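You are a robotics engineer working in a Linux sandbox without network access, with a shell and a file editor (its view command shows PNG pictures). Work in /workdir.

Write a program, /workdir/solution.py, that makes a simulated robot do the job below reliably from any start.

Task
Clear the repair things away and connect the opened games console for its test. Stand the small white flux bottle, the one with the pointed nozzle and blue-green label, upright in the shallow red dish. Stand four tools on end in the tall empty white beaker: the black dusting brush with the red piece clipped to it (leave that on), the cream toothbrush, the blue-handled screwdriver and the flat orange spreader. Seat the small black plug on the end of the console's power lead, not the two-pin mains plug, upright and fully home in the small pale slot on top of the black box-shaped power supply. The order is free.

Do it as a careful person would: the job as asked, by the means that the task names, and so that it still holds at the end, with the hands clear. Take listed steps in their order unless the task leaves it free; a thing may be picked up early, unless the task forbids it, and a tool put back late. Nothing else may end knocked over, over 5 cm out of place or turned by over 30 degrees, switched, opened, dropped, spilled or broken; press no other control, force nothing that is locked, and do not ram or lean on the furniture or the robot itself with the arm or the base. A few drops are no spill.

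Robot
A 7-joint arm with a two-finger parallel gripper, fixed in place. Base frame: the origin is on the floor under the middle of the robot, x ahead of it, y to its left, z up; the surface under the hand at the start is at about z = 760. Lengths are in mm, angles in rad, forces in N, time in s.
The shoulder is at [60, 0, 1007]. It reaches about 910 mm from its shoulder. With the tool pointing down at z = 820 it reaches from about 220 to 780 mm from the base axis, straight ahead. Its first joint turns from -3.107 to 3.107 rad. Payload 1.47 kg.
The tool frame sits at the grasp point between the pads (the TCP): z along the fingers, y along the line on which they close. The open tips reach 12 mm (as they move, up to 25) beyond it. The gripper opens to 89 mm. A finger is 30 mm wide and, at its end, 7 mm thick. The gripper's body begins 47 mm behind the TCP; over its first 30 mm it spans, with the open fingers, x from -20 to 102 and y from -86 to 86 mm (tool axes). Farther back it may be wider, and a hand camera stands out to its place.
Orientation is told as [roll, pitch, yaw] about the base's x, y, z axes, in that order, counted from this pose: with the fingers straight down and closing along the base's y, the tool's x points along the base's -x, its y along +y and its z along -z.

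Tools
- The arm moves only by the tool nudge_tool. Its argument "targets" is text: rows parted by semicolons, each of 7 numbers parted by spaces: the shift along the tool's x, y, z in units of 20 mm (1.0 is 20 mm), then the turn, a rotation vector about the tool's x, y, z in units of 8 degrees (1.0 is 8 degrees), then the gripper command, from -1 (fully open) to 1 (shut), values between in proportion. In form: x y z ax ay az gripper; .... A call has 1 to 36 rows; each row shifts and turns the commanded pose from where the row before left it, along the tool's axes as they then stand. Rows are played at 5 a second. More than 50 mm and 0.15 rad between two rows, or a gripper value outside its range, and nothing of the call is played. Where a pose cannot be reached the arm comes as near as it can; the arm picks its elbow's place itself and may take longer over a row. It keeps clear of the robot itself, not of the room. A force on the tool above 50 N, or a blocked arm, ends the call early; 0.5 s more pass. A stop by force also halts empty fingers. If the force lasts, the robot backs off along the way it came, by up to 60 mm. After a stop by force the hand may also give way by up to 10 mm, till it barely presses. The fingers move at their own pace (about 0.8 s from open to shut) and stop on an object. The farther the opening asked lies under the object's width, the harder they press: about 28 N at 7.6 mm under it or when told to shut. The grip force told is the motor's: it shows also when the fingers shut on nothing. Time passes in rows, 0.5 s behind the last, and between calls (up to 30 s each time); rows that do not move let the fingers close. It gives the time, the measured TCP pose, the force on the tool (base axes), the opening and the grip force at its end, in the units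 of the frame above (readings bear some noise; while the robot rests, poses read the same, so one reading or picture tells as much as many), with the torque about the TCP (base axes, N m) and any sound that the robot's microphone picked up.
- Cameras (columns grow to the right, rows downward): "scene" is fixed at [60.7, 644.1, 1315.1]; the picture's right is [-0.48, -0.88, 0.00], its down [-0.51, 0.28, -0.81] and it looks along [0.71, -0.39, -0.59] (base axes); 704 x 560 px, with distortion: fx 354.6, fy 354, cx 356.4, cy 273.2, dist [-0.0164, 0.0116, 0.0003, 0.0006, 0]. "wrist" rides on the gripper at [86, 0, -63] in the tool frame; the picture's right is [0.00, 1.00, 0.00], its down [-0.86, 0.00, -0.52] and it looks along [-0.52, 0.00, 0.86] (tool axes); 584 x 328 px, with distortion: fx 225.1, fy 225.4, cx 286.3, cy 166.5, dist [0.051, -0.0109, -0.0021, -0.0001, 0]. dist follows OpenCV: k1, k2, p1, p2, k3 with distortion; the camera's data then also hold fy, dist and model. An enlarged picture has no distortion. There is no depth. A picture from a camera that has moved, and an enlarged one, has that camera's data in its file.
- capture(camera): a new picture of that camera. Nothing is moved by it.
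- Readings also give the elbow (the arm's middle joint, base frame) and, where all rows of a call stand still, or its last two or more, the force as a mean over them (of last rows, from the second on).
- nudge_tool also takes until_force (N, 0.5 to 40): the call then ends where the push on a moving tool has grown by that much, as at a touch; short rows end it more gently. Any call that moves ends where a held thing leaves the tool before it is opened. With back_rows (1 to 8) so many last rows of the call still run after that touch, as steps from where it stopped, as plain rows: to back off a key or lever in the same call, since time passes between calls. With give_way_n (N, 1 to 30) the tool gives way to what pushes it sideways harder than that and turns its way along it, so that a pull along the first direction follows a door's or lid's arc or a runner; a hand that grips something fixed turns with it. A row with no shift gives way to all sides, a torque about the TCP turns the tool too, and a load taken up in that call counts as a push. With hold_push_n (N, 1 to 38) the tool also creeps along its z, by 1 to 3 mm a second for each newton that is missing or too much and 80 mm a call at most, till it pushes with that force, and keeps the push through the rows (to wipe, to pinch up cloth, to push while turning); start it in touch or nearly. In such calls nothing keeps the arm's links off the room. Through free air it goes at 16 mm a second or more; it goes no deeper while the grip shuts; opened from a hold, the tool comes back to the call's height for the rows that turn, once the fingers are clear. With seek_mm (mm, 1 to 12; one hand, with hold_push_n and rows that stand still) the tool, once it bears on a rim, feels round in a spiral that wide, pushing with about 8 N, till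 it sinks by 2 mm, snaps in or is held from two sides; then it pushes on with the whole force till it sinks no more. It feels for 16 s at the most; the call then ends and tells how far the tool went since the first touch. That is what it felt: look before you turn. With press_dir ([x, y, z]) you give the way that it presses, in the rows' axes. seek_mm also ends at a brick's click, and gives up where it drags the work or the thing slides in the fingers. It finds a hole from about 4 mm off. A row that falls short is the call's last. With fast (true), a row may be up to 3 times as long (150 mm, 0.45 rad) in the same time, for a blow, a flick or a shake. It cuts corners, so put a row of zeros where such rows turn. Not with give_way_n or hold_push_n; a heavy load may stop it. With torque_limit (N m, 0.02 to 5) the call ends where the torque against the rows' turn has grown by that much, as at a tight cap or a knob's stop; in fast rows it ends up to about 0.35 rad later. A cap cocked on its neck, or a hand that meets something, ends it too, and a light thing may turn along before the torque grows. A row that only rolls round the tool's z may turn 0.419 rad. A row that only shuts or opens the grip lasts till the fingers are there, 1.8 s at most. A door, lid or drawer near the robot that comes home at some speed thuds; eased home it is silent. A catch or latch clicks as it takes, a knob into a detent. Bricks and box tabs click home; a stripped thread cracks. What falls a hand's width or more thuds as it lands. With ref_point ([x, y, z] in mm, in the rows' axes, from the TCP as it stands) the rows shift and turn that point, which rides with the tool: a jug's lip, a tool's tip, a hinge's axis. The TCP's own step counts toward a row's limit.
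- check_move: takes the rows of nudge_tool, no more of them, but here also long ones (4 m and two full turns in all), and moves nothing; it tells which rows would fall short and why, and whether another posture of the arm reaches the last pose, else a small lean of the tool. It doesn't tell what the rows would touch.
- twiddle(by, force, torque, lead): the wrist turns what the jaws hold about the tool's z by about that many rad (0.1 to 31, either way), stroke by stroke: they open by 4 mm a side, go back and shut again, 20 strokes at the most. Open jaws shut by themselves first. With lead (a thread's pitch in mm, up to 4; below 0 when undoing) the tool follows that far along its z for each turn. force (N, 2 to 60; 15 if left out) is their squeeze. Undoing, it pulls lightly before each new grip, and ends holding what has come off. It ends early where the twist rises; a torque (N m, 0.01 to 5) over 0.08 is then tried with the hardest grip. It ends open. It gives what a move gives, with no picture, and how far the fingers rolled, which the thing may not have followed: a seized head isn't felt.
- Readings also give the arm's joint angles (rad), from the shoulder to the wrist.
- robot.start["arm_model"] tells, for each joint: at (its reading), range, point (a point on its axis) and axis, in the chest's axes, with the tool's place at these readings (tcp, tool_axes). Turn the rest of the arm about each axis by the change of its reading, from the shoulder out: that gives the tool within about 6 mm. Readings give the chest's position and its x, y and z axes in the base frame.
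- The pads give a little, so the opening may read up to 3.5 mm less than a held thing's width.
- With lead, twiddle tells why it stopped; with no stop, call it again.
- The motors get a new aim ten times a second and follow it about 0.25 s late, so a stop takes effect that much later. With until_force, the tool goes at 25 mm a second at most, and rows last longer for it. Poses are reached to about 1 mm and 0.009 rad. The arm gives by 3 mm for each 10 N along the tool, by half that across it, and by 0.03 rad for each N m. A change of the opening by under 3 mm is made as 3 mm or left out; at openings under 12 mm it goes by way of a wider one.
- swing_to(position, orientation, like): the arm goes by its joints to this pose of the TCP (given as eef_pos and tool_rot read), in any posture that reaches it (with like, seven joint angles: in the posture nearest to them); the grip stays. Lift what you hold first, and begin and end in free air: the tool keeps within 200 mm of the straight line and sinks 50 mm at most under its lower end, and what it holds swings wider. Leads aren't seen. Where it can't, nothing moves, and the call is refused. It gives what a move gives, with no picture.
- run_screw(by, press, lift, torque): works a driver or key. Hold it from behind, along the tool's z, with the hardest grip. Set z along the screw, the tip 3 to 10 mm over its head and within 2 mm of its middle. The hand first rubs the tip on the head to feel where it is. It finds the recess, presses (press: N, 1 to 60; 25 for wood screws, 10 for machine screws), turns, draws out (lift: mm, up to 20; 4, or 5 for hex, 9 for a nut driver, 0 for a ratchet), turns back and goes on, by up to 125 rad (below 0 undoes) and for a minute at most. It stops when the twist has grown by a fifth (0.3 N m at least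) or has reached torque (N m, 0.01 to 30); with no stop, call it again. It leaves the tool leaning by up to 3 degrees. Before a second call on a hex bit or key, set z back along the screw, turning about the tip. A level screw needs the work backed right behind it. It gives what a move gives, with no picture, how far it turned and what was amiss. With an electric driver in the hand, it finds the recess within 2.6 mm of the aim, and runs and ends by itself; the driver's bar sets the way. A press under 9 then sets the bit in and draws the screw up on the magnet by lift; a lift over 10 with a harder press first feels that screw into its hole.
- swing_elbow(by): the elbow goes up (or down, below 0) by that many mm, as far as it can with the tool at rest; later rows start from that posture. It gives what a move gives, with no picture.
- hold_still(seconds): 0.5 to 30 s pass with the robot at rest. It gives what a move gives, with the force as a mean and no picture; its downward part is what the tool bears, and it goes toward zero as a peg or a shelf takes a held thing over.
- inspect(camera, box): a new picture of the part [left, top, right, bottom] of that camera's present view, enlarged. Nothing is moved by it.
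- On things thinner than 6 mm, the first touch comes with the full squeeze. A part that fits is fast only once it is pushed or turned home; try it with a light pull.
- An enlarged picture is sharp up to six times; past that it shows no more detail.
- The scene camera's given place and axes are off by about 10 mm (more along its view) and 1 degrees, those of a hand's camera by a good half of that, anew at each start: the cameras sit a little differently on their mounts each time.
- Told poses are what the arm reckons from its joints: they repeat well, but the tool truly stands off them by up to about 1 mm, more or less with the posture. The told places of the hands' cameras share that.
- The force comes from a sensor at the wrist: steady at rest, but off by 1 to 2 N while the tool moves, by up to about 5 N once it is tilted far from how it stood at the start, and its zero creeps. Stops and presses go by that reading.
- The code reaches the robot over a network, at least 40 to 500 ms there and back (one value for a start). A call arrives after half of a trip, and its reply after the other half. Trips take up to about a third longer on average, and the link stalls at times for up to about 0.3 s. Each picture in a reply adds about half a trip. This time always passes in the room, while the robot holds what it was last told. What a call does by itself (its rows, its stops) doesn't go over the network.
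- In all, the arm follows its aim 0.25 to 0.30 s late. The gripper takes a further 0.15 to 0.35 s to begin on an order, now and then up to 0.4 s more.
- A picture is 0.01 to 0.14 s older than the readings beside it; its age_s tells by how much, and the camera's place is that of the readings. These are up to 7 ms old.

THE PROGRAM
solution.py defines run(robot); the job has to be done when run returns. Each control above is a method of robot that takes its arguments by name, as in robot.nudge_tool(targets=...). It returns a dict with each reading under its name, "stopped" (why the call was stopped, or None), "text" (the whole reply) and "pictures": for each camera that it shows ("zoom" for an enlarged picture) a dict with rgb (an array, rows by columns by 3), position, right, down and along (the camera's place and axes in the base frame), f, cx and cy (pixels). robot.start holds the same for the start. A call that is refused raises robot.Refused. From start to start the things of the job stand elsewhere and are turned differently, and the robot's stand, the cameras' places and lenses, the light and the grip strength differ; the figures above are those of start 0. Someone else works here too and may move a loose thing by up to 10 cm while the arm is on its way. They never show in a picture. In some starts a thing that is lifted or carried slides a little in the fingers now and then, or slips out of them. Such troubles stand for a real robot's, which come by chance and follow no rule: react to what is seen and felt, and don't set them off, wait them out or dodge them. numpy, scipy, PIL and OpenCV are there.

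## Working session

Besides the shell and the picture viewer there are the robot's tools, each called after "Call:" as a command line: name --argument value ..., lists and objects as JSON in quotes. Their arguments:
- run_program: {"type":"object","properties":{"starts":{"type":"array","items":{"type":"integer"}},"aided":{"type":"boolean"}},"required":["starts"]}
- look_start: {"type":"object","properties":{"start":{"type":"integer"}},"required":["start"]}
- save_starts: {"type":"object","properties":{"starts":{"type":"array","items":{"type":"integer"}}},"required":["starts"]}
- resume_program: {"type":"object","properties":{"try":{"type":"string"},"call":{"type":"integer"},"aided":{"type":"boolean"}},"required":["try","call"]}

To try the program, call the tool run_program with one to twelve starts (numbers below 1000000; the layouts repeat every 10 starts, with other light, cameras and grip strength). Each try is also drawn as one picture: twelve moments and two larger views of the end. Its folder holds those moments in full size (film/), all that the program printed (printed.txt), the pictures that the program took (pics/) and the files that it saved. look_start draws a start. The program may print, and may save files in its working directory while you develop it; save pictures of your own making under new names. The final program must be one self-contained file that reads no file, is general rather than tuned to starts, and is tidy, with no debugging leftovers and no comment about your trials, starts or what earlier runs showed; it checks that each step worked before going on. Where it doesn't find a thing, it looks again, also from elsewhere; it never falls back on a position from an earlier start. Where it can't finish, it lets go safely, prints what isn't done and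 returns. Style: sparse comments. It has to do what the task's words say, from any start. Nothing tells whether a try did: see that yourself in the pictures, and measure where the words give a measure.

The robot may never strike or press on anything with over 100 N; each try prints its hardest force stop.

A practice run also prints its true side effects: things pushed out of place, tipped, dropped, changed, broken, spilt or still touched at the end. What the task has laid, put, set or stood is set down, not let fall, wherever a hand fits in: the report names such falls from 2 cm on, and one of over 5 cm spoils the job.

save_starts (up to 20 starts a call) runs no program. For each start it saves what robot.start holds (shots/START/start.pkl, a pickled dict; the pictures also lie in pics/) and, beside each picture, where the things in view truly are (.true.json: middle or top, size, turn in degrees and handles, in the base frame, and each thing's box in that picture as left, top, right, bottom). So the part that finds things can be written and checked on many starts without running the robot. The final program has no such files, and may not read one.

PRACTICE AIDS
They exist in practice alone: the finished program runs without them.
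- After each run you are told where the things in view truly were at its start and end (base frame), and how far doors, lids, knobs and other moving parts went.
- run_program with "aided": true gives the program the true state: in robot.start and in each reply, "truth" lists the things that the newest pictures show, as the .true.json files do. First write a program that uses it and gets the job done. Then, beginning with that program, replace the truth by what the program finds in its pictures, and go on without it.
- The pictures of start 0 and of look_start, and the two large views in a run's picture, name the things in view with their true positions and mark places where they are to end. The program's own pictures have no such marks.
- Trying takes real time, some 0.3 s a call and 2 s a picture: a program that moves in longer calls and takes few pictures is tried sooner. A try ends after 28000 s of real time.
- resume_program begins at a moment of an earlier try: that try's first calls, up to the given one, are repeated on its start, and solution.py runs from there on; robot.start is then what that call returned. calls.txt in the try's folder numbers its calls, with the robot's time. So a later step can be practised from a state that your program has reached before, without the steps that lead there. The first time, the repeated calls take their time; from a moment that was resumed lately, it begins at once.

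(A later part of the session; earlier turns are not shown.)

Call:
run_program --starts '[50,51,52,53,54,55,56,57,58,59]' --aided true

```text
start 50: the program ran to its end; ended at 395 s after 215 calls; force stops 0; side effects: none; picture: runs/020_start50/film.png
truly, at the start (base frame, mm): flux bottle middle [560.0, 663.0, 803.0], turned -145.0 degrees; screw dish top [740.0, 110.0, 764.0], turned -90.0 degrees; dusting brush middle [868.0, 241.0, 769.0], turned -81.0 degrees; water beaker middle [460.0, 138.0, 825.0], turned -8.0 degrees; toothbrush middle [349.0, 53.0, 767.0], turned -104.0 degrees; torx screwdriver middle [401.0, 537.0, 767.0], turned -45.0 degrees; paste spreader middle [378.0, 388.0, 764.0], turned -8.0 degrees; console lead plug middle [738.0, 277.0, 771.0], turned -89.0 degrees; console power supply middle [610.0, 255.0, 784.0], turned 180.0 degrees; alcohol bottle cap middle [574.0, 472.0, 924.0], turned -89.0 degrees; 12 V key middle [570.0, 258.0, 810.0], slid to -0.0 (shut 0.0, open 2.0); isopropyl alcohol bottle middle [574.0, 472.0, 844.0], turned -89.0 degrees
truly, at the end (base frame, mm): flux bottle middle [740.0, 112.0, 807.0], turned 124.0 degrees; screw dish top [740.0, 110.0, 764.0], turned -90.0 degrees; dusting brush middle [460.0, 136.0, 829.0], turned -133.0 degrees; water beaker middle [460.0, 138.0, 825.0], turned -8.0 degrees; toothbrush middle [479.0, 111.0, 856.0], turned -38.0 degrees; torx screwdriver middle [452.0, 161.0, 828.0], turned -34.0 degrees; console lead plug middle [671.0, 263.0, 818.0], turned -94.0 degrees; console power supply middle [610.0, 255.0, 784.0], turned -180.0 degrees; flux bottle nozzle cap middle [740.0, 112.0, 861.0], turned 124.0 degrees; soldering station power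 key middle [690.0, 28.0, 846.0], slid to -0.0 (shut 0.0, open 2.0); temperature dial middle [732.0, -24.0, 853.0], turned to -120.0 degrees (shut -120.0, open 120.0); soldering station middle [720.0, 0.0, 802.0], turned -90.0 degrees; screw dish middle [740.0, 110.0, 770.0], turned -90.0 degrees; practice board middle [655.0, 155.0, 770.0], turned -90.0 degrees; soldering iron lead middle [580.0, -6.0, 769.0]; soldering iron middle [707.0, -115.0, 800.0], turned 0.0 degrees
truly, parts that move: 12 V key slides from 0 (shut) to 2 (open) mm: -0 at the start, -0 to -0 on the way, -0 at the end; resistor box lid turns from 0 (shut) to 105 (open) degrees: -0 at the start, -0 to -0 on the way, -0 at the end; cooling fan rotor turns from 0 (shut) to 360 (open) degrees: -0 at the start, -0 to 0.1 on the way, 0.1 at the end; soldering station power key slides from 0 (shut) to 2 (open) mm: -0 at the start, -0 to -0 on the way, -0 at the end; temperature dial turns from -120 (shut) to 120 (open) degrees: -120 at the start, -120 to -120 on the way, -120 at the end; brass wool slides from 0 (shut) to 12 (open) mm: -0 at the start, -0 to -0 on the way, -0 at the end; near box latch turns from 0 (shut) to 90 (open) degrees: -0 at the start, -0 to -0 on the way, -0 at the end
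All done.

start 51: the program ran to its end; ended at 352 s after 227 calls; force stops 0; side effects: none; picture: runs/020_start51/film.png
truly, at the start (base frame, mm): flux bottle middle [543.0, 535.0, 803.0], turned -104.0 degrees; screw dish top [690.0, -90.0, 764.0], turned -90.0 degrees; dusting brush middle [818.0, 41.0, 769.0], turned -81.0 degrees; water beaker middle [402.0, -281.0, 825.0], turned 127.0 degrees; toothbrush middle [318.0, 20.0, 767.0], turned 154.0 degrees; torx screwdriver middle [447.0, 290.0, 767.0], turned -109.0 degrees; paste spreader middle [394.0, -136.0, 764.0], turned 18.0 degrees; console lead plug middle [688.0, 77.0, 771.0], turned -89.0 degrees; console power supply middle [560.0, 55.0, 784.0], turned 180.0 degrees; 12 V key middle [520.0, 58.0, 810.0], slid to -0.0 (shut 0.0, open 2.0); soldering station power key middle [640.0, -172.0, 846.0], slid to -0.0 (shut 0.0, open 2.0); soldering iron lead middle [530.0, -206.0, 769.0]; alcohol bottle cap middle [524.0, 272.0, 924.0], turned -89.0 degrees; practice board middle [605.0, -45.0, 770.0], turned -90.0 degrees; temperature dial middle [682.0, -224.0, 853.0], turned to -120.0 degrees (shut -120.0, open 120.0)
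truly, at the end (base frame, mm): flux bottle middle [690.0, -90.0, 807.0], turned -179.0 degrees; screw dish top [690.0, -90.0, 764.0], turned -90.0 degrees; dusting brush middle [393.0, -286.0, 827.0], turned 119.0 degrees; water beaker middle [402.0, -280.0, 825.0], turned 127.0 degrees; toothbrush middle [389.0, -309.0, 850.0], turned 124.0 degrees; console lead plug middle [620.0, 64.0, 818.0], turned -94.0 degrees; console power supply middle [560.0, 56.0, 784.0], turned -180.0 degrees; flux bottle nozzle cap middle [690.0, -90.0, 861.0], turned -179.0 degrees; soldering station power key middle [640.0, -172.0, 846.0], slid to -0.0 (shut 0.0, open 2.0); temperature dial middle [682.0, -224.0, 853.0], turned to -120.0 degrees (shut -120.0, open 120.0); soldering station middle [670.0, -200.0, 802.0], turned -90.0 degrees; practice board middle [605.0, -45.0, 770.0], turned -90.0 degrees; screw dish middle [690.0, -90.0, 770.0], turned -90.0 degrees; 12 V key middle [520.0, 58.0, 810.0], slid to -0.0 (shut 0.0, open 2.0); power brick cord middle [694.0, 114.0, 791.0]; soldering iron lead middle [530.0, -206.0, 769.0]
truly, parts that move: 12 V key slides from 0 (shut) to 2 (open) mm: -0 at the start, -0 to -0 on the way, -0 at the end; soldering station power key slides from 0 (shut) to 2 (open) mm: -0 at the start, -0 to -0 on the way, -0 at the end; temperature dial turns from -120 (shut) to 120 (open) degrees: -120 at the start, -120 to -120 on the way, -120 at the end; brass wool slides from 0 (shut) to 12 (open) mm: -0 at the start, -0 to -0 on the way, -0 at the end; cooling fan rotor turns from 0 (shut) to 360 (open) degrees: -0 at the start, -0.2 to -0 on the way, -0.2 at the end; resistor box lid turns from 0 (shut) to 105 (open) degrees: -0 at the start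, -0 to -0 on the way, -0 at the end; near box latch turns from 0 (shut) to 90 (open) degrees: -0 at the start, -0 to -0 on the way, -0 at the end
All done.

start 52: the program ran to its end; ended at 538 s after 313 calls; force stops 0; side effects: none; picture: runs/020_start52/film.png
truly, at the start (base frame, mm): flux bottle middle [373.0, 487.0, 803.0], turned -122.0 degrees; screw dish top [740.0, 60.0, 764.0], turned -90.0 degrees; dusting brush middle [868.0, 191.0, 769.0], turned -81.0 degrees; water beaker middle [358.0, -92.0, 825.0], turned -53.0 degrees; toothbrush middle [410.0, 155.0, 767.0], turned -90.0 degrees; torx screwdriver middle [373.0, 607.0, 767.0], turned 110.0 degrees; paste spreader middle [301.0, 346.0, 764.0], turned -87.0 degrees; console lead plug middle [738.0, 227.0, 771.0], turned -89.0 degrees; console power supply middle [610.0, 205.0, 784.0], turned 180.0 degrees; soldering iron lead middle [580.0, -56.0, 769.0]; soldering station power key middle [690.0, -22.0, 846.0], slid to -0.0 (shut 0.0, open 2.0); temperature dial middle [732.0, -74.0, 853.0], turned to -120.0 degrees (shut -120.0, open 120.0); soldering iron middle [707.0, -165.0, 800.0], turned 0.0 degrees; 12 V key middle [570.0, 208.0, 810.0], slid to -0.0 (shut 0.0, open 2.0)
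truly, at the end (base frame, mm): flux bottle middle [739.0, 59.0, 807.0], turned -119.0 degrees; screw dish top [740.0, 60.0, 764.0], turned -90.0 degrees; dusting brush middle [363.0, -88.0, 827.0], turned -45.0 degrees; water beaker middle [358.0, -92.0, 825.0], turned -53.0 degrees; toothbrush middle [389.0, -107.0, 855.0], turned 131.0 degrees; torx screwdriver middle [338.0, -108.0, 828.0], turned 73.0 degrees; console lead plug middle [671.0, 213.0, 818.0], turned -94.0 degrees; console power supply middle [610.0, 205.0, 784.0], turned 180.0 degrees; flux bottle nozzle cap middle [739.0, 59.0, 861.0], turned -119.0 degrees; soldering station power key middle [690.0, -22.0, 846.0], slid to -0.0 (shut 0.0, open 2.0); temperature dial middle [732.0, -74.0, 853.0], turned to -120.0 degrees (shut -120.0, open 120.0); soldering station middle [720.0, -50.0, 802.0], turned -90.0 degrees; practice board middle [655.0, 105.0, 770.0], turned -90.0 degrees; screw dish middle [740.0, 60.0, 770.0], turned -90.0 degrees; 12 V key middle [570.0, 208.0, 810.0], slid to -0.0 (shut 0.0, open 2.0); case screw middle [825.0, 67.0, 762.0], turned -49.0 degrees
truly, parts that move: soldering station power key slides from 0 (shut) to 2 (open) mm: -0 at the start, -0 to -0 on the way, -0 at the end; temperature dial turns from -120 (shut) to 120 (open) degrees: -120 at the start, -120 to -120 on the way, -120 at the end; 12 V key slides from 0 (shut) to 2 (open) mm: -0 at the start, -0 to -0 on the way, -0 at the end; brass wool slides from 0 (shut) to 12 (open) mm: -0 at the start, -0 to -0 on the way, -0 at the end; cooling fan rotor turns from 0 (shut) to 360 (open) degrees: -0 at the start, -0.2 to -0 on the way, -0.2 at the end; resistor box lid turns from 0 (shut) to 105 (open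) degrees: -0 at the start, -0 to -0 on the way, -0 at the end; near box latch turns from 0 (shut) to 90 (open) degrees: -0 at the start, -0 to -0 on the way, -0 at the end
Trouble: the screwdriver slipped out of the fingers.
Trouble: the toothbrush slipped out of the fingers.
All done.

start 53: the program ran to its end; ended at 343 s after 201 calls; force stops 0; side effects: none; picture: runs/020_start53/film.png
truly, at the start (base frame, mm): flux bottle middle [442.0, 741.0, 803.0], turned -156.0 degrees; screw dish top [690.0, 110.0, 764.0], turned -90.0 degrees; dusting brush middle [818.0, 241.0, 769.0], turned -81.0 degrees; water beaker middle [364.0, -119.0, 825.0], turned -103.0 degrees; toothbrush middle [366.0, 493.0, 767.0], turned 37.0 degrees; torx screwdriver middle [406.0, 348.0, 767.0], turned -75.0 degrees; paste spreader middle [289.0, 133.0, 764.0], turned -111.0 degrees; console lead plug middle [688.0, 277.0, 771.0], turned -89.0 degrees; console power supply middle [560.0, 255.0, 784.0], turned 180.0 degrees; alcohol bottle cap middle [524.0, 472.0, 924.0], turned -89.0 degrees; 12 V key middle [520.0, 258.0, 810.0], slid to -0.0 (shut 0.0, open 2.0)
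truly, at the end (base frame, mm): flux bottle middle [690.0, 111.0, 807.0], turned 128.0 degrees; screw dish top [690.0, 110.0, 764.0], turned -90.0 degrees; dusting brush middle [368.0, -123.0, 826.0], turned -160.0 degrees; water beaker middle [364.0, -119.0, 825.0], turned -103.0 degrees; toothbrush middle [374.0, -155.0, 857.0], turned 108.0 degrees; console lead plug middle [621.0, 264.0, 818.0], turned -94.0 degrees; console power supply middle [560.0, 255.0, 784.0], turned -180.0 degrees; flux bottle nozzle cap middle [690.0, 111.0, 861.0], turned 128.0 degrees; soldering station power key middle [640.0, 28.0, 846.0], slid to -0.0 (shut 0.0, open 2.0); temperature dial middle [682.0, -24.0, 853.0], turned to -120.0 degrees (shut -120.0, open 120.0); soldering station middle [670.0, 0.0, 802.0], turned -90.0 degrees; practice board middle [605.0, 155.0, 770.0], turned -90.0 degrees; screw dish middle [690.0, 110.0, 770.0], turned -90.0 degrees; 12 V key middle [520.0, 258.0, 810.0], slid to -0.0 (shut 0.0, open 2.0); power brick cord middle [694.0, 313.0, 790.0]; soldering iron lead middle [530.0, -6.0, 769.0]
truly, parts that move: 12 V key slides from 0 (shut) to 2 (open) mm: -0 at the start, -0 to -0 on the way, -0 at the end; resistor box lid turns from 0 (shut) to 105 (open) degrees: -0 at the start, -0 to -0 on the way, -0 at the end; near box latch turns from 0 (shut) to 90 (open) degrees: -0 at the start, -0 to -0 on the way, -0 at the end; cooling fan rotor turns from 0 (shut) to 360 (open) degrees: -0 at the start, -0.1 to -0 on the way, -0.1 at the end; soldering station power key slides from 0 (shut) to 2 (open) mm: -0 at the start, -0 to -0 on the way, -0 at the end; temperature dial turns from -120 (shut) to 120 (open) degrees: -120 at the start, -120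 to -120 on the way, -120 at the end; fume extractor key slides from 0 (shut) to 2 (open) mm: -0 at the start, -0 to -0 on the way, -0 at the end; brass wool slides from 0 (shut) to 12 (open) mm: -0 at the start, -0 to -0 on the way, -0 at the end
All done.

start 54: the program ran to its end; ended at 590 s after 361 calls; force stops 0; side effects: none; picture: runs/020_start54/film.png
truly, at the start (base frame, mm): flux bottle middle [505.0, 557.0, 803.0], turned 111.0 degrees; screw dish top [690.0, 110.0, 764.0], turned -90.0 degrees; dusting brush middle [818.0, 241.0, 769.0], turned -81.0 degrees; water beaker middle [371.0, 43.0, 825.0], turned 10.0 degrees; toothbrush middle [309.0, 340.0, 767.0], turned 162.0 degrees; torx screwdriver middle [420.0, 539.0, 767.0], turned -53.0 degrees; paste spreader middle [257.0, 131.0, 764.0], turned 79.0 degrees; console lead plug middle [688.0, 277.0, 771.0], turned -89.0 degrees; console power supply middle [560.0, 255.0, 784.0], turned 180.0 degrees; alcohol bottle cap middle [524.0, 472.0, 924.0], turned -89.0 degrees; 12 V key middle [520.0, 258.0, 810.0], slid to -0.0 (shut 0.0, open 2.0); isopropyl alcohol bottle middle [524.0, 472.0, 844.0], turned -89.0 degrees; flux bottle nozzle cap middle [505.0, 557.0, 857.0], turned 111.0 degrees
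truly, at the end (base frame, mm): flux bottle middle [689.0, 111.0, 807.0], turned 68.0 degrees; screw dish top [690.0, 110.0, 764.0], turned -90.0 degrees; dusting brush middle [376.0, 49.0, 833.0], turned -100.0 degrees; water beaker middle [371.0, 43.0, 825.0], turned 10.0 degrees; toothbrush middle [345.0, 66.0, 855.0], turned -55.0 degrees; torx screwdriver middle [375.0, 40.0, 818.0], turned 40.0 degrees; console lead plug middle [621.0, 262.0, 818.0], turned -95.0 degrees; console power supply middle [560.0, 254.0, 784.0], turned 180.0 degrees; flux bottle nozzle cap middle [689.0, 111.0, 861.0], turned 68.0 degrees; soldering station power key middle [640.0, 28.0, 846.0], slid to -0.0 (shut 0.0, open 2.0); temperature dial middle [682.0, -24.0, 853.0], turned to -120.0 degrees (shut -120.0, open 120.0); soldering station middle [670.0, 0.0, 802.0], turned -90.0 degrees; screw dish middle [690.0, 110.0, 770.0], turned -90.0 degrees; practice board middle [605.0, 155.0, 770.0], turned -90.0 degrees; soldering iron middle [657.0, -115.0, 800.0], turned 0.0 degrees; soldering iron lead middle [530.0, -6.0, 769.0]
truly, parts that move: 12 V key slides from 0 (shut) to 2 (open) mm: -0 at the start, -0 to -0 on the way, -0 at the end; resistor box lid turns from 0 (shut) to 105 (open) degrees: -0 at the start, -0 to -0 on the way, -0 at the end; cooling fan rotor turns from 0 (shut) to 360 (open) degrees: -0 at the start, -0.4 to -0 on the way, -0.3 at the end; soldering station power key slides from 0 (shut) to 2 (open) mm: -0 at the start, -0 to -0 on the way, -0 at the end; temperature dial turns from -120 (shut) to 120 (open) degrees: -120 at the start, -120 to -120 on the way, -120 at the end; brass wool slides from 0 (shut) to 12 (open) mm: -0 at the start, -0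 to -0 on the way, -0 at the end; near box latch turns from 0 (shut) to 90 (open) degrees: -0 at the start, -0 to -0 on the way, -0 at the end; extractor rotor turns from 0 (shut) to 360 (open) degrees: -0.3 at the start, -0.3 to -0.3 on the way, -0.3 at the end
Trouble: the plug slipped out of the fingers.
Trouble: the plug does not go home.
All done.

start 55: the program ran to its end; ended at 400 s after 208 calls; force stops 0; side effects: none; picture: runs/020_start55/film.png
truly, at the start (base frame, mm): flux bottle middle [425.0, 401.0, 803.0], turned 120.0 degrees; screw dish top [690.0, 160.0, 764.0], turned -90.0 degrees; dusting brush middle [818.0, 291.0, 769.0], turned -81.0 degrees; water beaker middle [329.0, -84.0, 825.0], turned 106.0 degrees; toothbrush middle [313.0, 612.0, 767.0], turned 141.0 degrees; torx screwdriver middle [381.0, 760.0, 767.0], turned 145.0 degrees; paste spreader middle [298.0, 420.0, 764.0], turned -122.0 degrees; console lead plug middle [688.0, 327.0, 771.0], turned -89.0 degrees; console power supply middle [560.0, 305.0, 784.0], turned 180.0 degrees; soldering station power key middle [640.0, 78.0, 846.0], slid to -0.0 (shut 0.0, open 2.0); soldering iron lead middle [530.0, 44.0, 769.0]; temperature dial middle [682.0, 26.0, 853.0], turned to -120.0 degrees (shut -120.0, open 120.0); soldering iron middle [657.0, -65.0, 800.0], turned 0.0 degrees; soldering station middle [670.0, 50.0, 802.0], turned -90.0 degrees; brass wool middle [620.0, -160.0, 782.0], slid to -0.0 (shut 0.0, open 12.0); soldering iron stand middle [650.0, -65.0, 783.0], turned -90.0 degrees
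truly, at the end (base frame, mm): flux bottle middle [689.0, 161.0, 807.0], turned 144.0 degrees; screw dish top [690.0, 160.0, 764.0], turned -90.0 degrees; dusting brush middle [331.0, -74.0, 827.0], turned -58.0 degrees; water beaker middle [324.0, -84.0, 825.0], turned 99.0 degrees; toothbrush middle [327.0, -119.0, 854.0], turned 122.0 degrees; torx screwdriver middle [324.0, -89.0, 818.0], turned -24.0 degrees; console lead plug middle [621.0, 314.0, 818.0], turned -95.0 degrees; console power supply middle [560.0, 305.0, 784.0], turned -180.0 degrees; flux bottle nozzle cap middle [689.0, 161.0, 861.0], turned 144.0 degrees; soldering station power key middle [640.0, 78.0, 846.0], slid to -0.0 (shut 0.0, open 2.0); temperature dial middle [682.0, 26.0, 853.0], turned to -120.0 degrees (shut -120.0, open 120.0); soldering station middle [670.0, 50.0, 802.0], turned -90.0 degrees; practice board middle [605.0, 205.0, 770.0], turned -90.0 degrees; screw dish middle [690.0, 160.0, 770.0], turned -90.0 degrees; 12 V key middle [520.0, 308.0, 810.0], slid to -0.0 (shut 0.0, open 2.0); power brick cord middle [695.0, 364.0, 791.0]
truly, parts that move: soldering station power key slides from 0 (shut) to 2 (open) mm: -0 at the start, -0 to -0 on the way, -0 at the end; temperature dial turns from -120 (shut) to 120 (open) degrees: -120 at the start, -120 to -120 on the way, -120 at the end; brass wool slides from 0 (shut) to 12 (open) mm: -0 at the start, -0 to -0 on the way, -0 at the end; fume extractor key slides from 0 (shut) to 2 (open) mm: -0 at the start, -0 to -0 on the way, -0 at the end; 12 V key slides from 0 (shut) to 2 (open) mm: -0 at the start, -0 to -0 on the way, -0 at the end; cooling fan rotor turns from 0 (shut) to 360 (open) degrees: -0 at the start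, -0 to -0 on the way, -0 at the end; resistor box lid turns from 0 (shut) to 105 (open) degrees: -0 at the start, -0 to -0 on the way, -0 at the end; near box latch turns from 0 (shut) to 90 (open) degrees: -0 at the start, -0 to -0 on the way, -0 at the end
All done.

start 56: the program ran to its end; ended at 374 s after 216 calls; force stops 0; side effects: none; picture: runs/020_start56/film.png
truly, at the start (base frame, mm): flux bottle middle [375.0, 545.0, 803.0], turned 111.0 degrees; screw dish top [690.0, 160.0, 764.0], turned -90.0 degrees; dusting brush middle [818.0, 291.0, 769.0], turned -81.0 degrees; water beaker middle [390.0, -61.0, 825.0], turned 47.0 degrees; toothbrush middle [285.0, 356.0, 767.0], turned 155.0 degrees; torx screwdriver middle [335.0, 715.0, 767.0], turned 142.0 degrees; paste spreader middle [411.0, 202.0, 764.0], turned 79.0 degrees; console lead plug middle [688.0, 327.0, 771.0], turned -89.0 degrees; console power supply middle [560.0, 305.0, 784.0], turned 180.0 degrees; alcohol bottle cap middle [524.0, 522.0, 924.0], turned -89.0 degrees; 12 V key middle [520.0, 308.0, 810.0], slid to -0.0 (shut 0.0, open 2.0); flux bottle nozzle cap middle [375.0, 545.0, 857.0], turned 111.0 degrees; isopropyl alcohol bottle middle [524.0, 522.0, 844.0], turned -89.0 degrees; console front cover middle [580.0, 501.0, 785.0], turned -90.0 degrees
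truly, at the end (base frame, mm): flux bottle middle [691.0, 162.0, 807.0], turned 80.0 degrees; screw dish top [690.0, 160.0, 764.0], turned -90.0 degrees; dusting brush middle [403.0, -62.0, 827.0], turned -104.0 degrees; water beaker middle [390.0, -61.0, 825.0], turned 47.0 degrees; toothbrush middle [389.0, -26.0, 855.0], turned -121.0 degrees; console lead plug middle [621.0, 314.0, 818.0], turned -94.0 degrees; console power supply middle [560.0, 305.0, 784.0], turned -180.0 degrees; flux bottle nozzle cap middle [691.0, 162.0, 861.0], turned 80.0 degrees; soldering station power key middle [640.0, 78.0, 846.0], slid to -0.0 (shut 0.0, open 2.0); temperature dial middle [682.0, 26.0, 853.0], turned to -120.0 degrees (shut -120.0, open 120.0); soldering station middle [670.0, 50.0, 802.0], turned -90.0 degrees; screw dish middle [690.0, 160.0, 770.0], turned -90.0 degrees; practice board middle [605.0, 205.0, 770.0], turned -90.0 degrees; soldering iron lead middle [530.0, 44.0, 769.0]; soldering iron middle [657.0, -65.0, 800.0], turned 0.0 degrees; 12 V key middle [520.0, 308.0, 810.0], slid to -0.0 (shut 0.0, open 2.0)
truly, parts that move: 12 V key slides from 0 (shut) to 2 (open) mm: -0 at the start, -0 to -0 on the way, -0 at the end; resistor box lid turns from 0 (shut) to 105 (open) degrees: -0 at the start, -0 to -0 on the way, -0 at the end; cooling fan rotor turns from 0 (shut) to 360 (open) degrees: -0 at the start, -0 to -0 on the way, 0 at the end; soldering station power key slides from 0 (shut) to 2 (open) mm: -0 at the start, -0 to -0 on the way, -0 at the end; temperature dial turns from -120 (shut) to 120 (open) degrees: -120 at the start, -120 to -120 on the way, -120 at the end; extractor rotor turns from 0 (shut) to 360 (open) degrees: -0.3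 at the start, -0.3 to -0.3 on the way, -0.3 at the end; brass wool slides from 0 (shut) to 12 (open) mm: -0 at the start, -0 to -0 on the way, -0 at the end; near box latch turns from 0 (shut) to 90 (open) degrees: -0 at the start, -0 to -0 on the way, -0 at the end
All done.

start 57: the program ran to its end; ended at 464 s after 284 calls; force stops 0; side effects: none; picture: runs/020_start57/film.png
truly, at the start (base frame, mm): flux bottle middle [420.0, 344.0, 803.0], turned -152.0 degrees; screw dish top [690.0, 60.0, 764.0], turned -90.0 degrees; dusting brush middle [818.0, 191.0, 769.0], turned -81.0 degrees; water beaker middle [394.0, -167.0, 825.0], turned 83.0 degrees; toothbrush middle [339.0, 367.0, 767.0], turned 105.0 degrees; torx screwdriver middle [368.0, 595.0, 767.0], turned -123.0 degrees; paste spreader middle [400.0, 184.0, 764.0], turned -92.0 degrees; console lead plug middle [688.0, 227.0, 771.0], turned -89.0 degrees; console power supply middle [560.0, 205.0, 784.0], turned 180.0 degrees; soldering station power key middle [640.0, -22.0, 846.0], slid to -0.0 (shut 0.0, open 2.0); soldering iron lead middle [530.0, -56.0, 769.0]; 12 V key middle [520.0, 208.0, 810.0], slid to -0.0 (shut 0.0, open 2.0); temperature dial middle [682.0, -74.0, 853.0], turned to -120.0 degrees (shut -120.0, open 120.0); soldering station middle [670.0, -50.0, 802.0], turned -90.0 degrees; practice board middle [605.0, 105.0, 770.0], turned -90.0 degrees; soldering iron middle [657.0, -165.0, 800.0], turned 0.0 degrees
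truly, at the end (base frame, mm): flux bottle middle [689.0, 60.0, 807.0], turned 173.0 degrees; screw dish top [690.0, 60.0, 764.0], turned -90.0 degrees; dusting brush middle [397.0, -167.0, 829.0], turned -58.0 degrees; water beaker middle [394.0, -167.0, 825.0], turned 83.0 degrees; toothbrush middle [428.0, -155.0, 857.0], turned -149.0 degrees; torx screwdriver middle [393.0, -189.0, 828.0], turned 55.0 degrees; paste spreader middle [370.0, -177.0, 826.0], turned -145.0 degrees; console lead plug middle [621.0, 214.0, 818.0], turned -95.0 degrees; console power supply middle [560.0, 205.0, 784.0], turned -180.0 degrees; flux bottle nozzle cap middle [689.0, 60.0, 861.0], turned 173.0 degrees; soldering station power key middle [640.0, -22.0, 846.0], slid to -0.0 (shut 0.0, open 2.0); temperature dial middle [682.0, -74.0, 853.0], turned to -120.0 degrees (shut -120.0, open 120.0); soldering station middle [670.0, -50.0, 802.0], turned -90.0 degrees; screw dish middle [690.0, 60.0, 770.0], turned -90.0 degrees; practice board middle [605.0, 105.0, 770.0], turned -90.0 degrees; 12 V key middle [520.0, 208.0, 810.0], slid to -0.0 (shut 0.0, open 2.0)
truly, parts that move: soldering station power key slides from 0 (shut) to 2 (open) mm: -0 at the start, -0 to -0 on the way, -0 at the end; 12 V key slides from 0 (shut) to 2 (open) mm: -0 at the start, -0 to -0 on the way, -0 at the end; temperature dial turns from -120 (shut) to 120 (open) degrees: -120 at the start, -120 to -120 on the way, -120 at the end; brass wool slides from 0 (shut) to 12 (open) mm: -0 at the start, -0 to -0 on the way, -0 at the end; cooling fan rotor turns from 0 (shut) to 360 (open) degrees: -0 at the start, -0.1 to -0 on the way, -0.1 at the end; resistor box lid turns from 0 (shut) to 105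 (open) degrees: -0 at the start, -0 to -0 on the way, -0 at the end; near box latch turns from 0 (shut) to 90 (open) degrees: -0 at the start, -0 to -0 on the way, -0 at the end
Trouble: the spreader slipped out of the fingers.
All done.

start 58: the program ran to its end; ended at 435 s after 281 calls; force stops 0; side effects: none; picture: runs/020_start58/film.png
truly, at the start (base frame, mm): flux bottle middle [394.0, 472.0, 803.0], turned -59.0 degrees; screw dish top [690.0, 110.0, 764.0], turned -90.0 degrees; dusting brush middle [818.0, 241.0, 769.0], turned -81.0 degrees; water beaker middle [298.0, -4.0, 825.0], turned -169.0 degrees; toothbrush middle [286.0, 418.0, 767.0], turned 110.0 degrees; torx screwdriver middle [443.0, 699.0, 767.0], turned 49.0 degrees; paste spreader middle [331.0, 239.0, 764.0], turned -146.0 degrees; console lead plug middle [688.0, 277.0, 771.0], turned -89.0 degrees; console power supply middle [560.0, 255.0, 784.0], turned 180.0 degrees; soldering station power key middle [640.0, 28.0, 846.0], slid to -0.0 (shut 0.0, open 2.0); temperature dial middle [682.0, -24.0, 853.0], turned to -120.0 degrees (shut -120.0, open 120.0)
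truly, at the end (base frame, mm): flux bottle middle [689.0, 110.0, 807.0], turned -89.0 degrees; screw dish top [690.0, 110.0, 764.0], turned -90.0 degrees; dusting brush middle [296.0, -4.0, 830.0], turned -133.0 degrees; water beaker middle [298.0, -4.0, 825.0], turned -170.0 degrees; toothbrush middle [332.0, 1.0, 855.0], turned -143.0 degrees; torx screwdriver middle [292.0, -27.0, 828.0], turned 41.0 degrees; console lead plug middle [621.0, 262.0, 818.0], turned -94.0 degrees; console power supply middle [561.0, 254.0, 784.0], turned 180.0 degrees; flux bottle nozzle cap middle [689.0, 110.0, 861.0], turned -89.0 degrees; soldering station power key middle [640.0, 28.0, 846.0], slid to -0.0 (shut 0.0, open 2.0); temperature dial middle [682.0, -24.0, 853.0], turned to -120.0 degrees (shut -120.0, open 120.0); soldering station middle [670.0, 0.0, 802.0], turned -90.0 degrees; screw dish middle [690.0, 110.0, 770.0], turned -90.0 degrees; practice board middle [605.0, 155.0, 770.0], turned -90.0 degrees; 12 V key middle [521.0, 258.0, 810.0], slid to -0.0 (shut 0.0, open 2.0); soldering iron lead middle [530.0, -6.0, 769.0]
truly, parts that move: soldering station power key slides from 0 (shut) to 2 (open) mm: -0 at the start, -0 to -0 on the way, -0 at the end; temperature dial turns from -120 (shut) to 120 (open) degrees: -120 at the start, -120 to -120 on the way, -120 at the end; 12 V key slides from 0 (shut) to 2 (open) mm: -0 at the start, -0 to -0 on the way, -0 at the end; resistor box lid turns from 0 (shut) to 105 (open) degrees: -0 at the start, -0 to -0 on the way, -0 at the end; near box latch turns from 0 (shut) to 90 (open) degrees: -0 at the start, -0 to -0 on the way, -0 at the end; cooling fan rotor turns from 0 (shut) to 360 (open) degrees: -0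 at the start, -0.1 to -0 on the way, -0.1 at the end; brass wool slides from 0 (shut) to 12 (open) mm: -0 at the start, -0 to -0 on the way, -0 at the end
Trouble: the toothbrush slipped out of the fingers.
All done.

start 59: the program ran to its end; ended at 417 s after 265 calls; force stops 0; side effects: none; picture: runs/020_start59/film.png
truly, at the start (base frame, mm): flux bottle middle [357.0, 640.0, 803.0], turned 113.0 degrees; screw dish top [690.0, 60.0, 764.0], turned -90.0 degrees; dusting brush middle [818.0, 191.0, 769.0], turned -81.0 degrees; water beaker middle [354.0, -125.0, 825.0], turned -86.0 degrees; toothbrush middle [268.0, 211.0, 767.0], turned -122.0 degrees; torx screwdriver middle [419.0, 496.0, 767.0], turned 132.0 degrees; paste spreader middle [308.0, 372.0, 764.0], turned 79.0 degrees; console lead plug middle [688.0, 227.0, 771.0], turned -89.0 degrees; console power supply middle [560.0, 205.0, 784.0], turned 180.0 degrees; alcohol bottle cap middle [524.0, 422.0, 924.0], turned -89.0 degrees; isopropyl alcohol bottle middle [524.0, 422.0, 844.0], turned -89.0 degrees; 12 V key middle [520.0, 208.0, 810.0], slid to -0.0 (shut 0.0, open 2.0); console front cover middle [580.0, 401.0, 785.0], turned -90.0 degrees; cooling fan rotor middle [675.0, 363.0, 813.0], turned to -0.0 degrees (shut 0.0, open 360.0); flux bottle nozzle cap middle [357.0, 640.0, 857.0], turned 113.0 degrees
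truly, at the end (base frame, mm): flux bottle middle [689.0, 60.0, 807.0], turned 42.0 degrees; screw dish top [690.0, 60.0, 764.0], turned -90.0 degrees; dusting brush middle [358.0, -119.0, 827.0], turned -68.0 degrees; water beaker middle [354.0, -125.0, 825.0], turned -85.0 degrees; toothbrush middle [382.0, -141.0, 853.0], turned 125.0 degrees; console lead plug middle [621.0, 214.0, 818.0], turned -94.0 degrees; console power supply middle [560.0, 205.0, 784.0], turned -180.0 degrees; flux bottle nozzle cap middle [689.0, 60.0, 861.0], turned 42.0 degrees; soldering station power key middle [640.0, -22.0, 846.0], slid to -0.0 (shut 0.0, open 2.0); temperature dial middle [682.0, -74.0, 853.0], turned to -120.0 degrees (shut -120.0, open 120.0); soldering station middle [670.0, -50.0, 802.0], turned -90.0 degrees; practice board middle [605.0, 105.0, 770.0], turned -90.0 degrees; screw dish middle [690.0, 60.0, 770.0], turned -90.0 degrees; 12 V key middle [520.0, 208.0, 810.0], slid to -0.0 (shut 0.0, open 2.0); soldering iron lead middle [530.0, -56.0, 769.0]; power brick cord middle [684.0, 259.0, 779.0]
truly, parts that move: 12 V key slides from 0 (shut) to 2 (open) mm: -0 at the start, -0 to -0 on the way, -0 at the end; cooling fan rotor turns from 0 (shut) to 360 (open) degrees: -0 at the start, -0.5 to -0 on the way, -0.5 at the end; resistor box lid turns from 0 (shut) to 105 (open) degrees: -0 at the start, -0 to -0 on the way, -0 at the end; near box latch turns from 0 (shut) to 90 (open) degrees: -0 at the start, -0 to -0 on the way, -0 at the end; soldering station power key slides from 0 (shut) to 2 (open) mm: -0 at the start, -0 to -0 on the way, -0 at the end; temperature dial turns from -120 (shut) to 120 (open) degrees: -120 at the start, -120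 to -120 on the way, -120 at the end; brass wool slides from 0 (shut) to 12 (open) mm: -0 at the start, -0 to -0 on the way, -0 at the end
Trouble: the plug slipped out of the fingers.
All done.
```

```bash
cd /workdir; ls; ls dev dev/src runs | head -150; wc -l dev/src/*.py
```

```text
dev
pics
runs
shots
solution.py
start0
v
dev:
build.sh
exp_core.py
kin.py
lab.py
lg.sh
lib0.py
mont.py
overlay.py
p1.py
p2.py
p3.py
p4.py
rect.py
show.py
src
src_018b
sub.py
sum.sh
t1.py
t10.py
t11.py
t12.py
t13.py
t14.py
t15.py
t16.py
t17.py
t18.py
t19.py
t2.py
t20.py
t21.py
t3.py
t4.py
t5.py
t6.py
t7.py
t8.py
t8b.py
t9.py
tab.py

dev/src:
00_base.py
10_view.py
20_things.py
22_bench.py
24_arm.py
28_plans.py
30_job.py

runs:
002_start4
003_start4
004_start4
005_start9
006_start4
007_start4
008_start4
009_start4
010_start4
011_start0
012_start0
013_start1
014_start1
014_start20
014_start22
014_start23
014_start24
014_start25
014_start26
014_start27
014_start28
014_start29
015_start23
016_start23
017_start32
017_start35
017_start38
018_start40
018_start41
018_start42
018_start43
018_start44
018_start45
018_start46
018_start47
018_start48
018_start49
019_start40
019_start41
019_start43
019_start45
019_start48
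019_start49
020_start50
020_start51
020_start52
020_start53
020_start54
020_start55
020_start56
020_start57
020_start58
020_start59
   79 dev/src/00_base.py
  175 dev/src/10_view.py
  231 dev/src/20_things.py
   86 dev/src/22_bench.py
  298 dev/src/24_arm.py
  121 dev/src/28_plans.py
  437 dev/src/30_job.py
 1427 total
```

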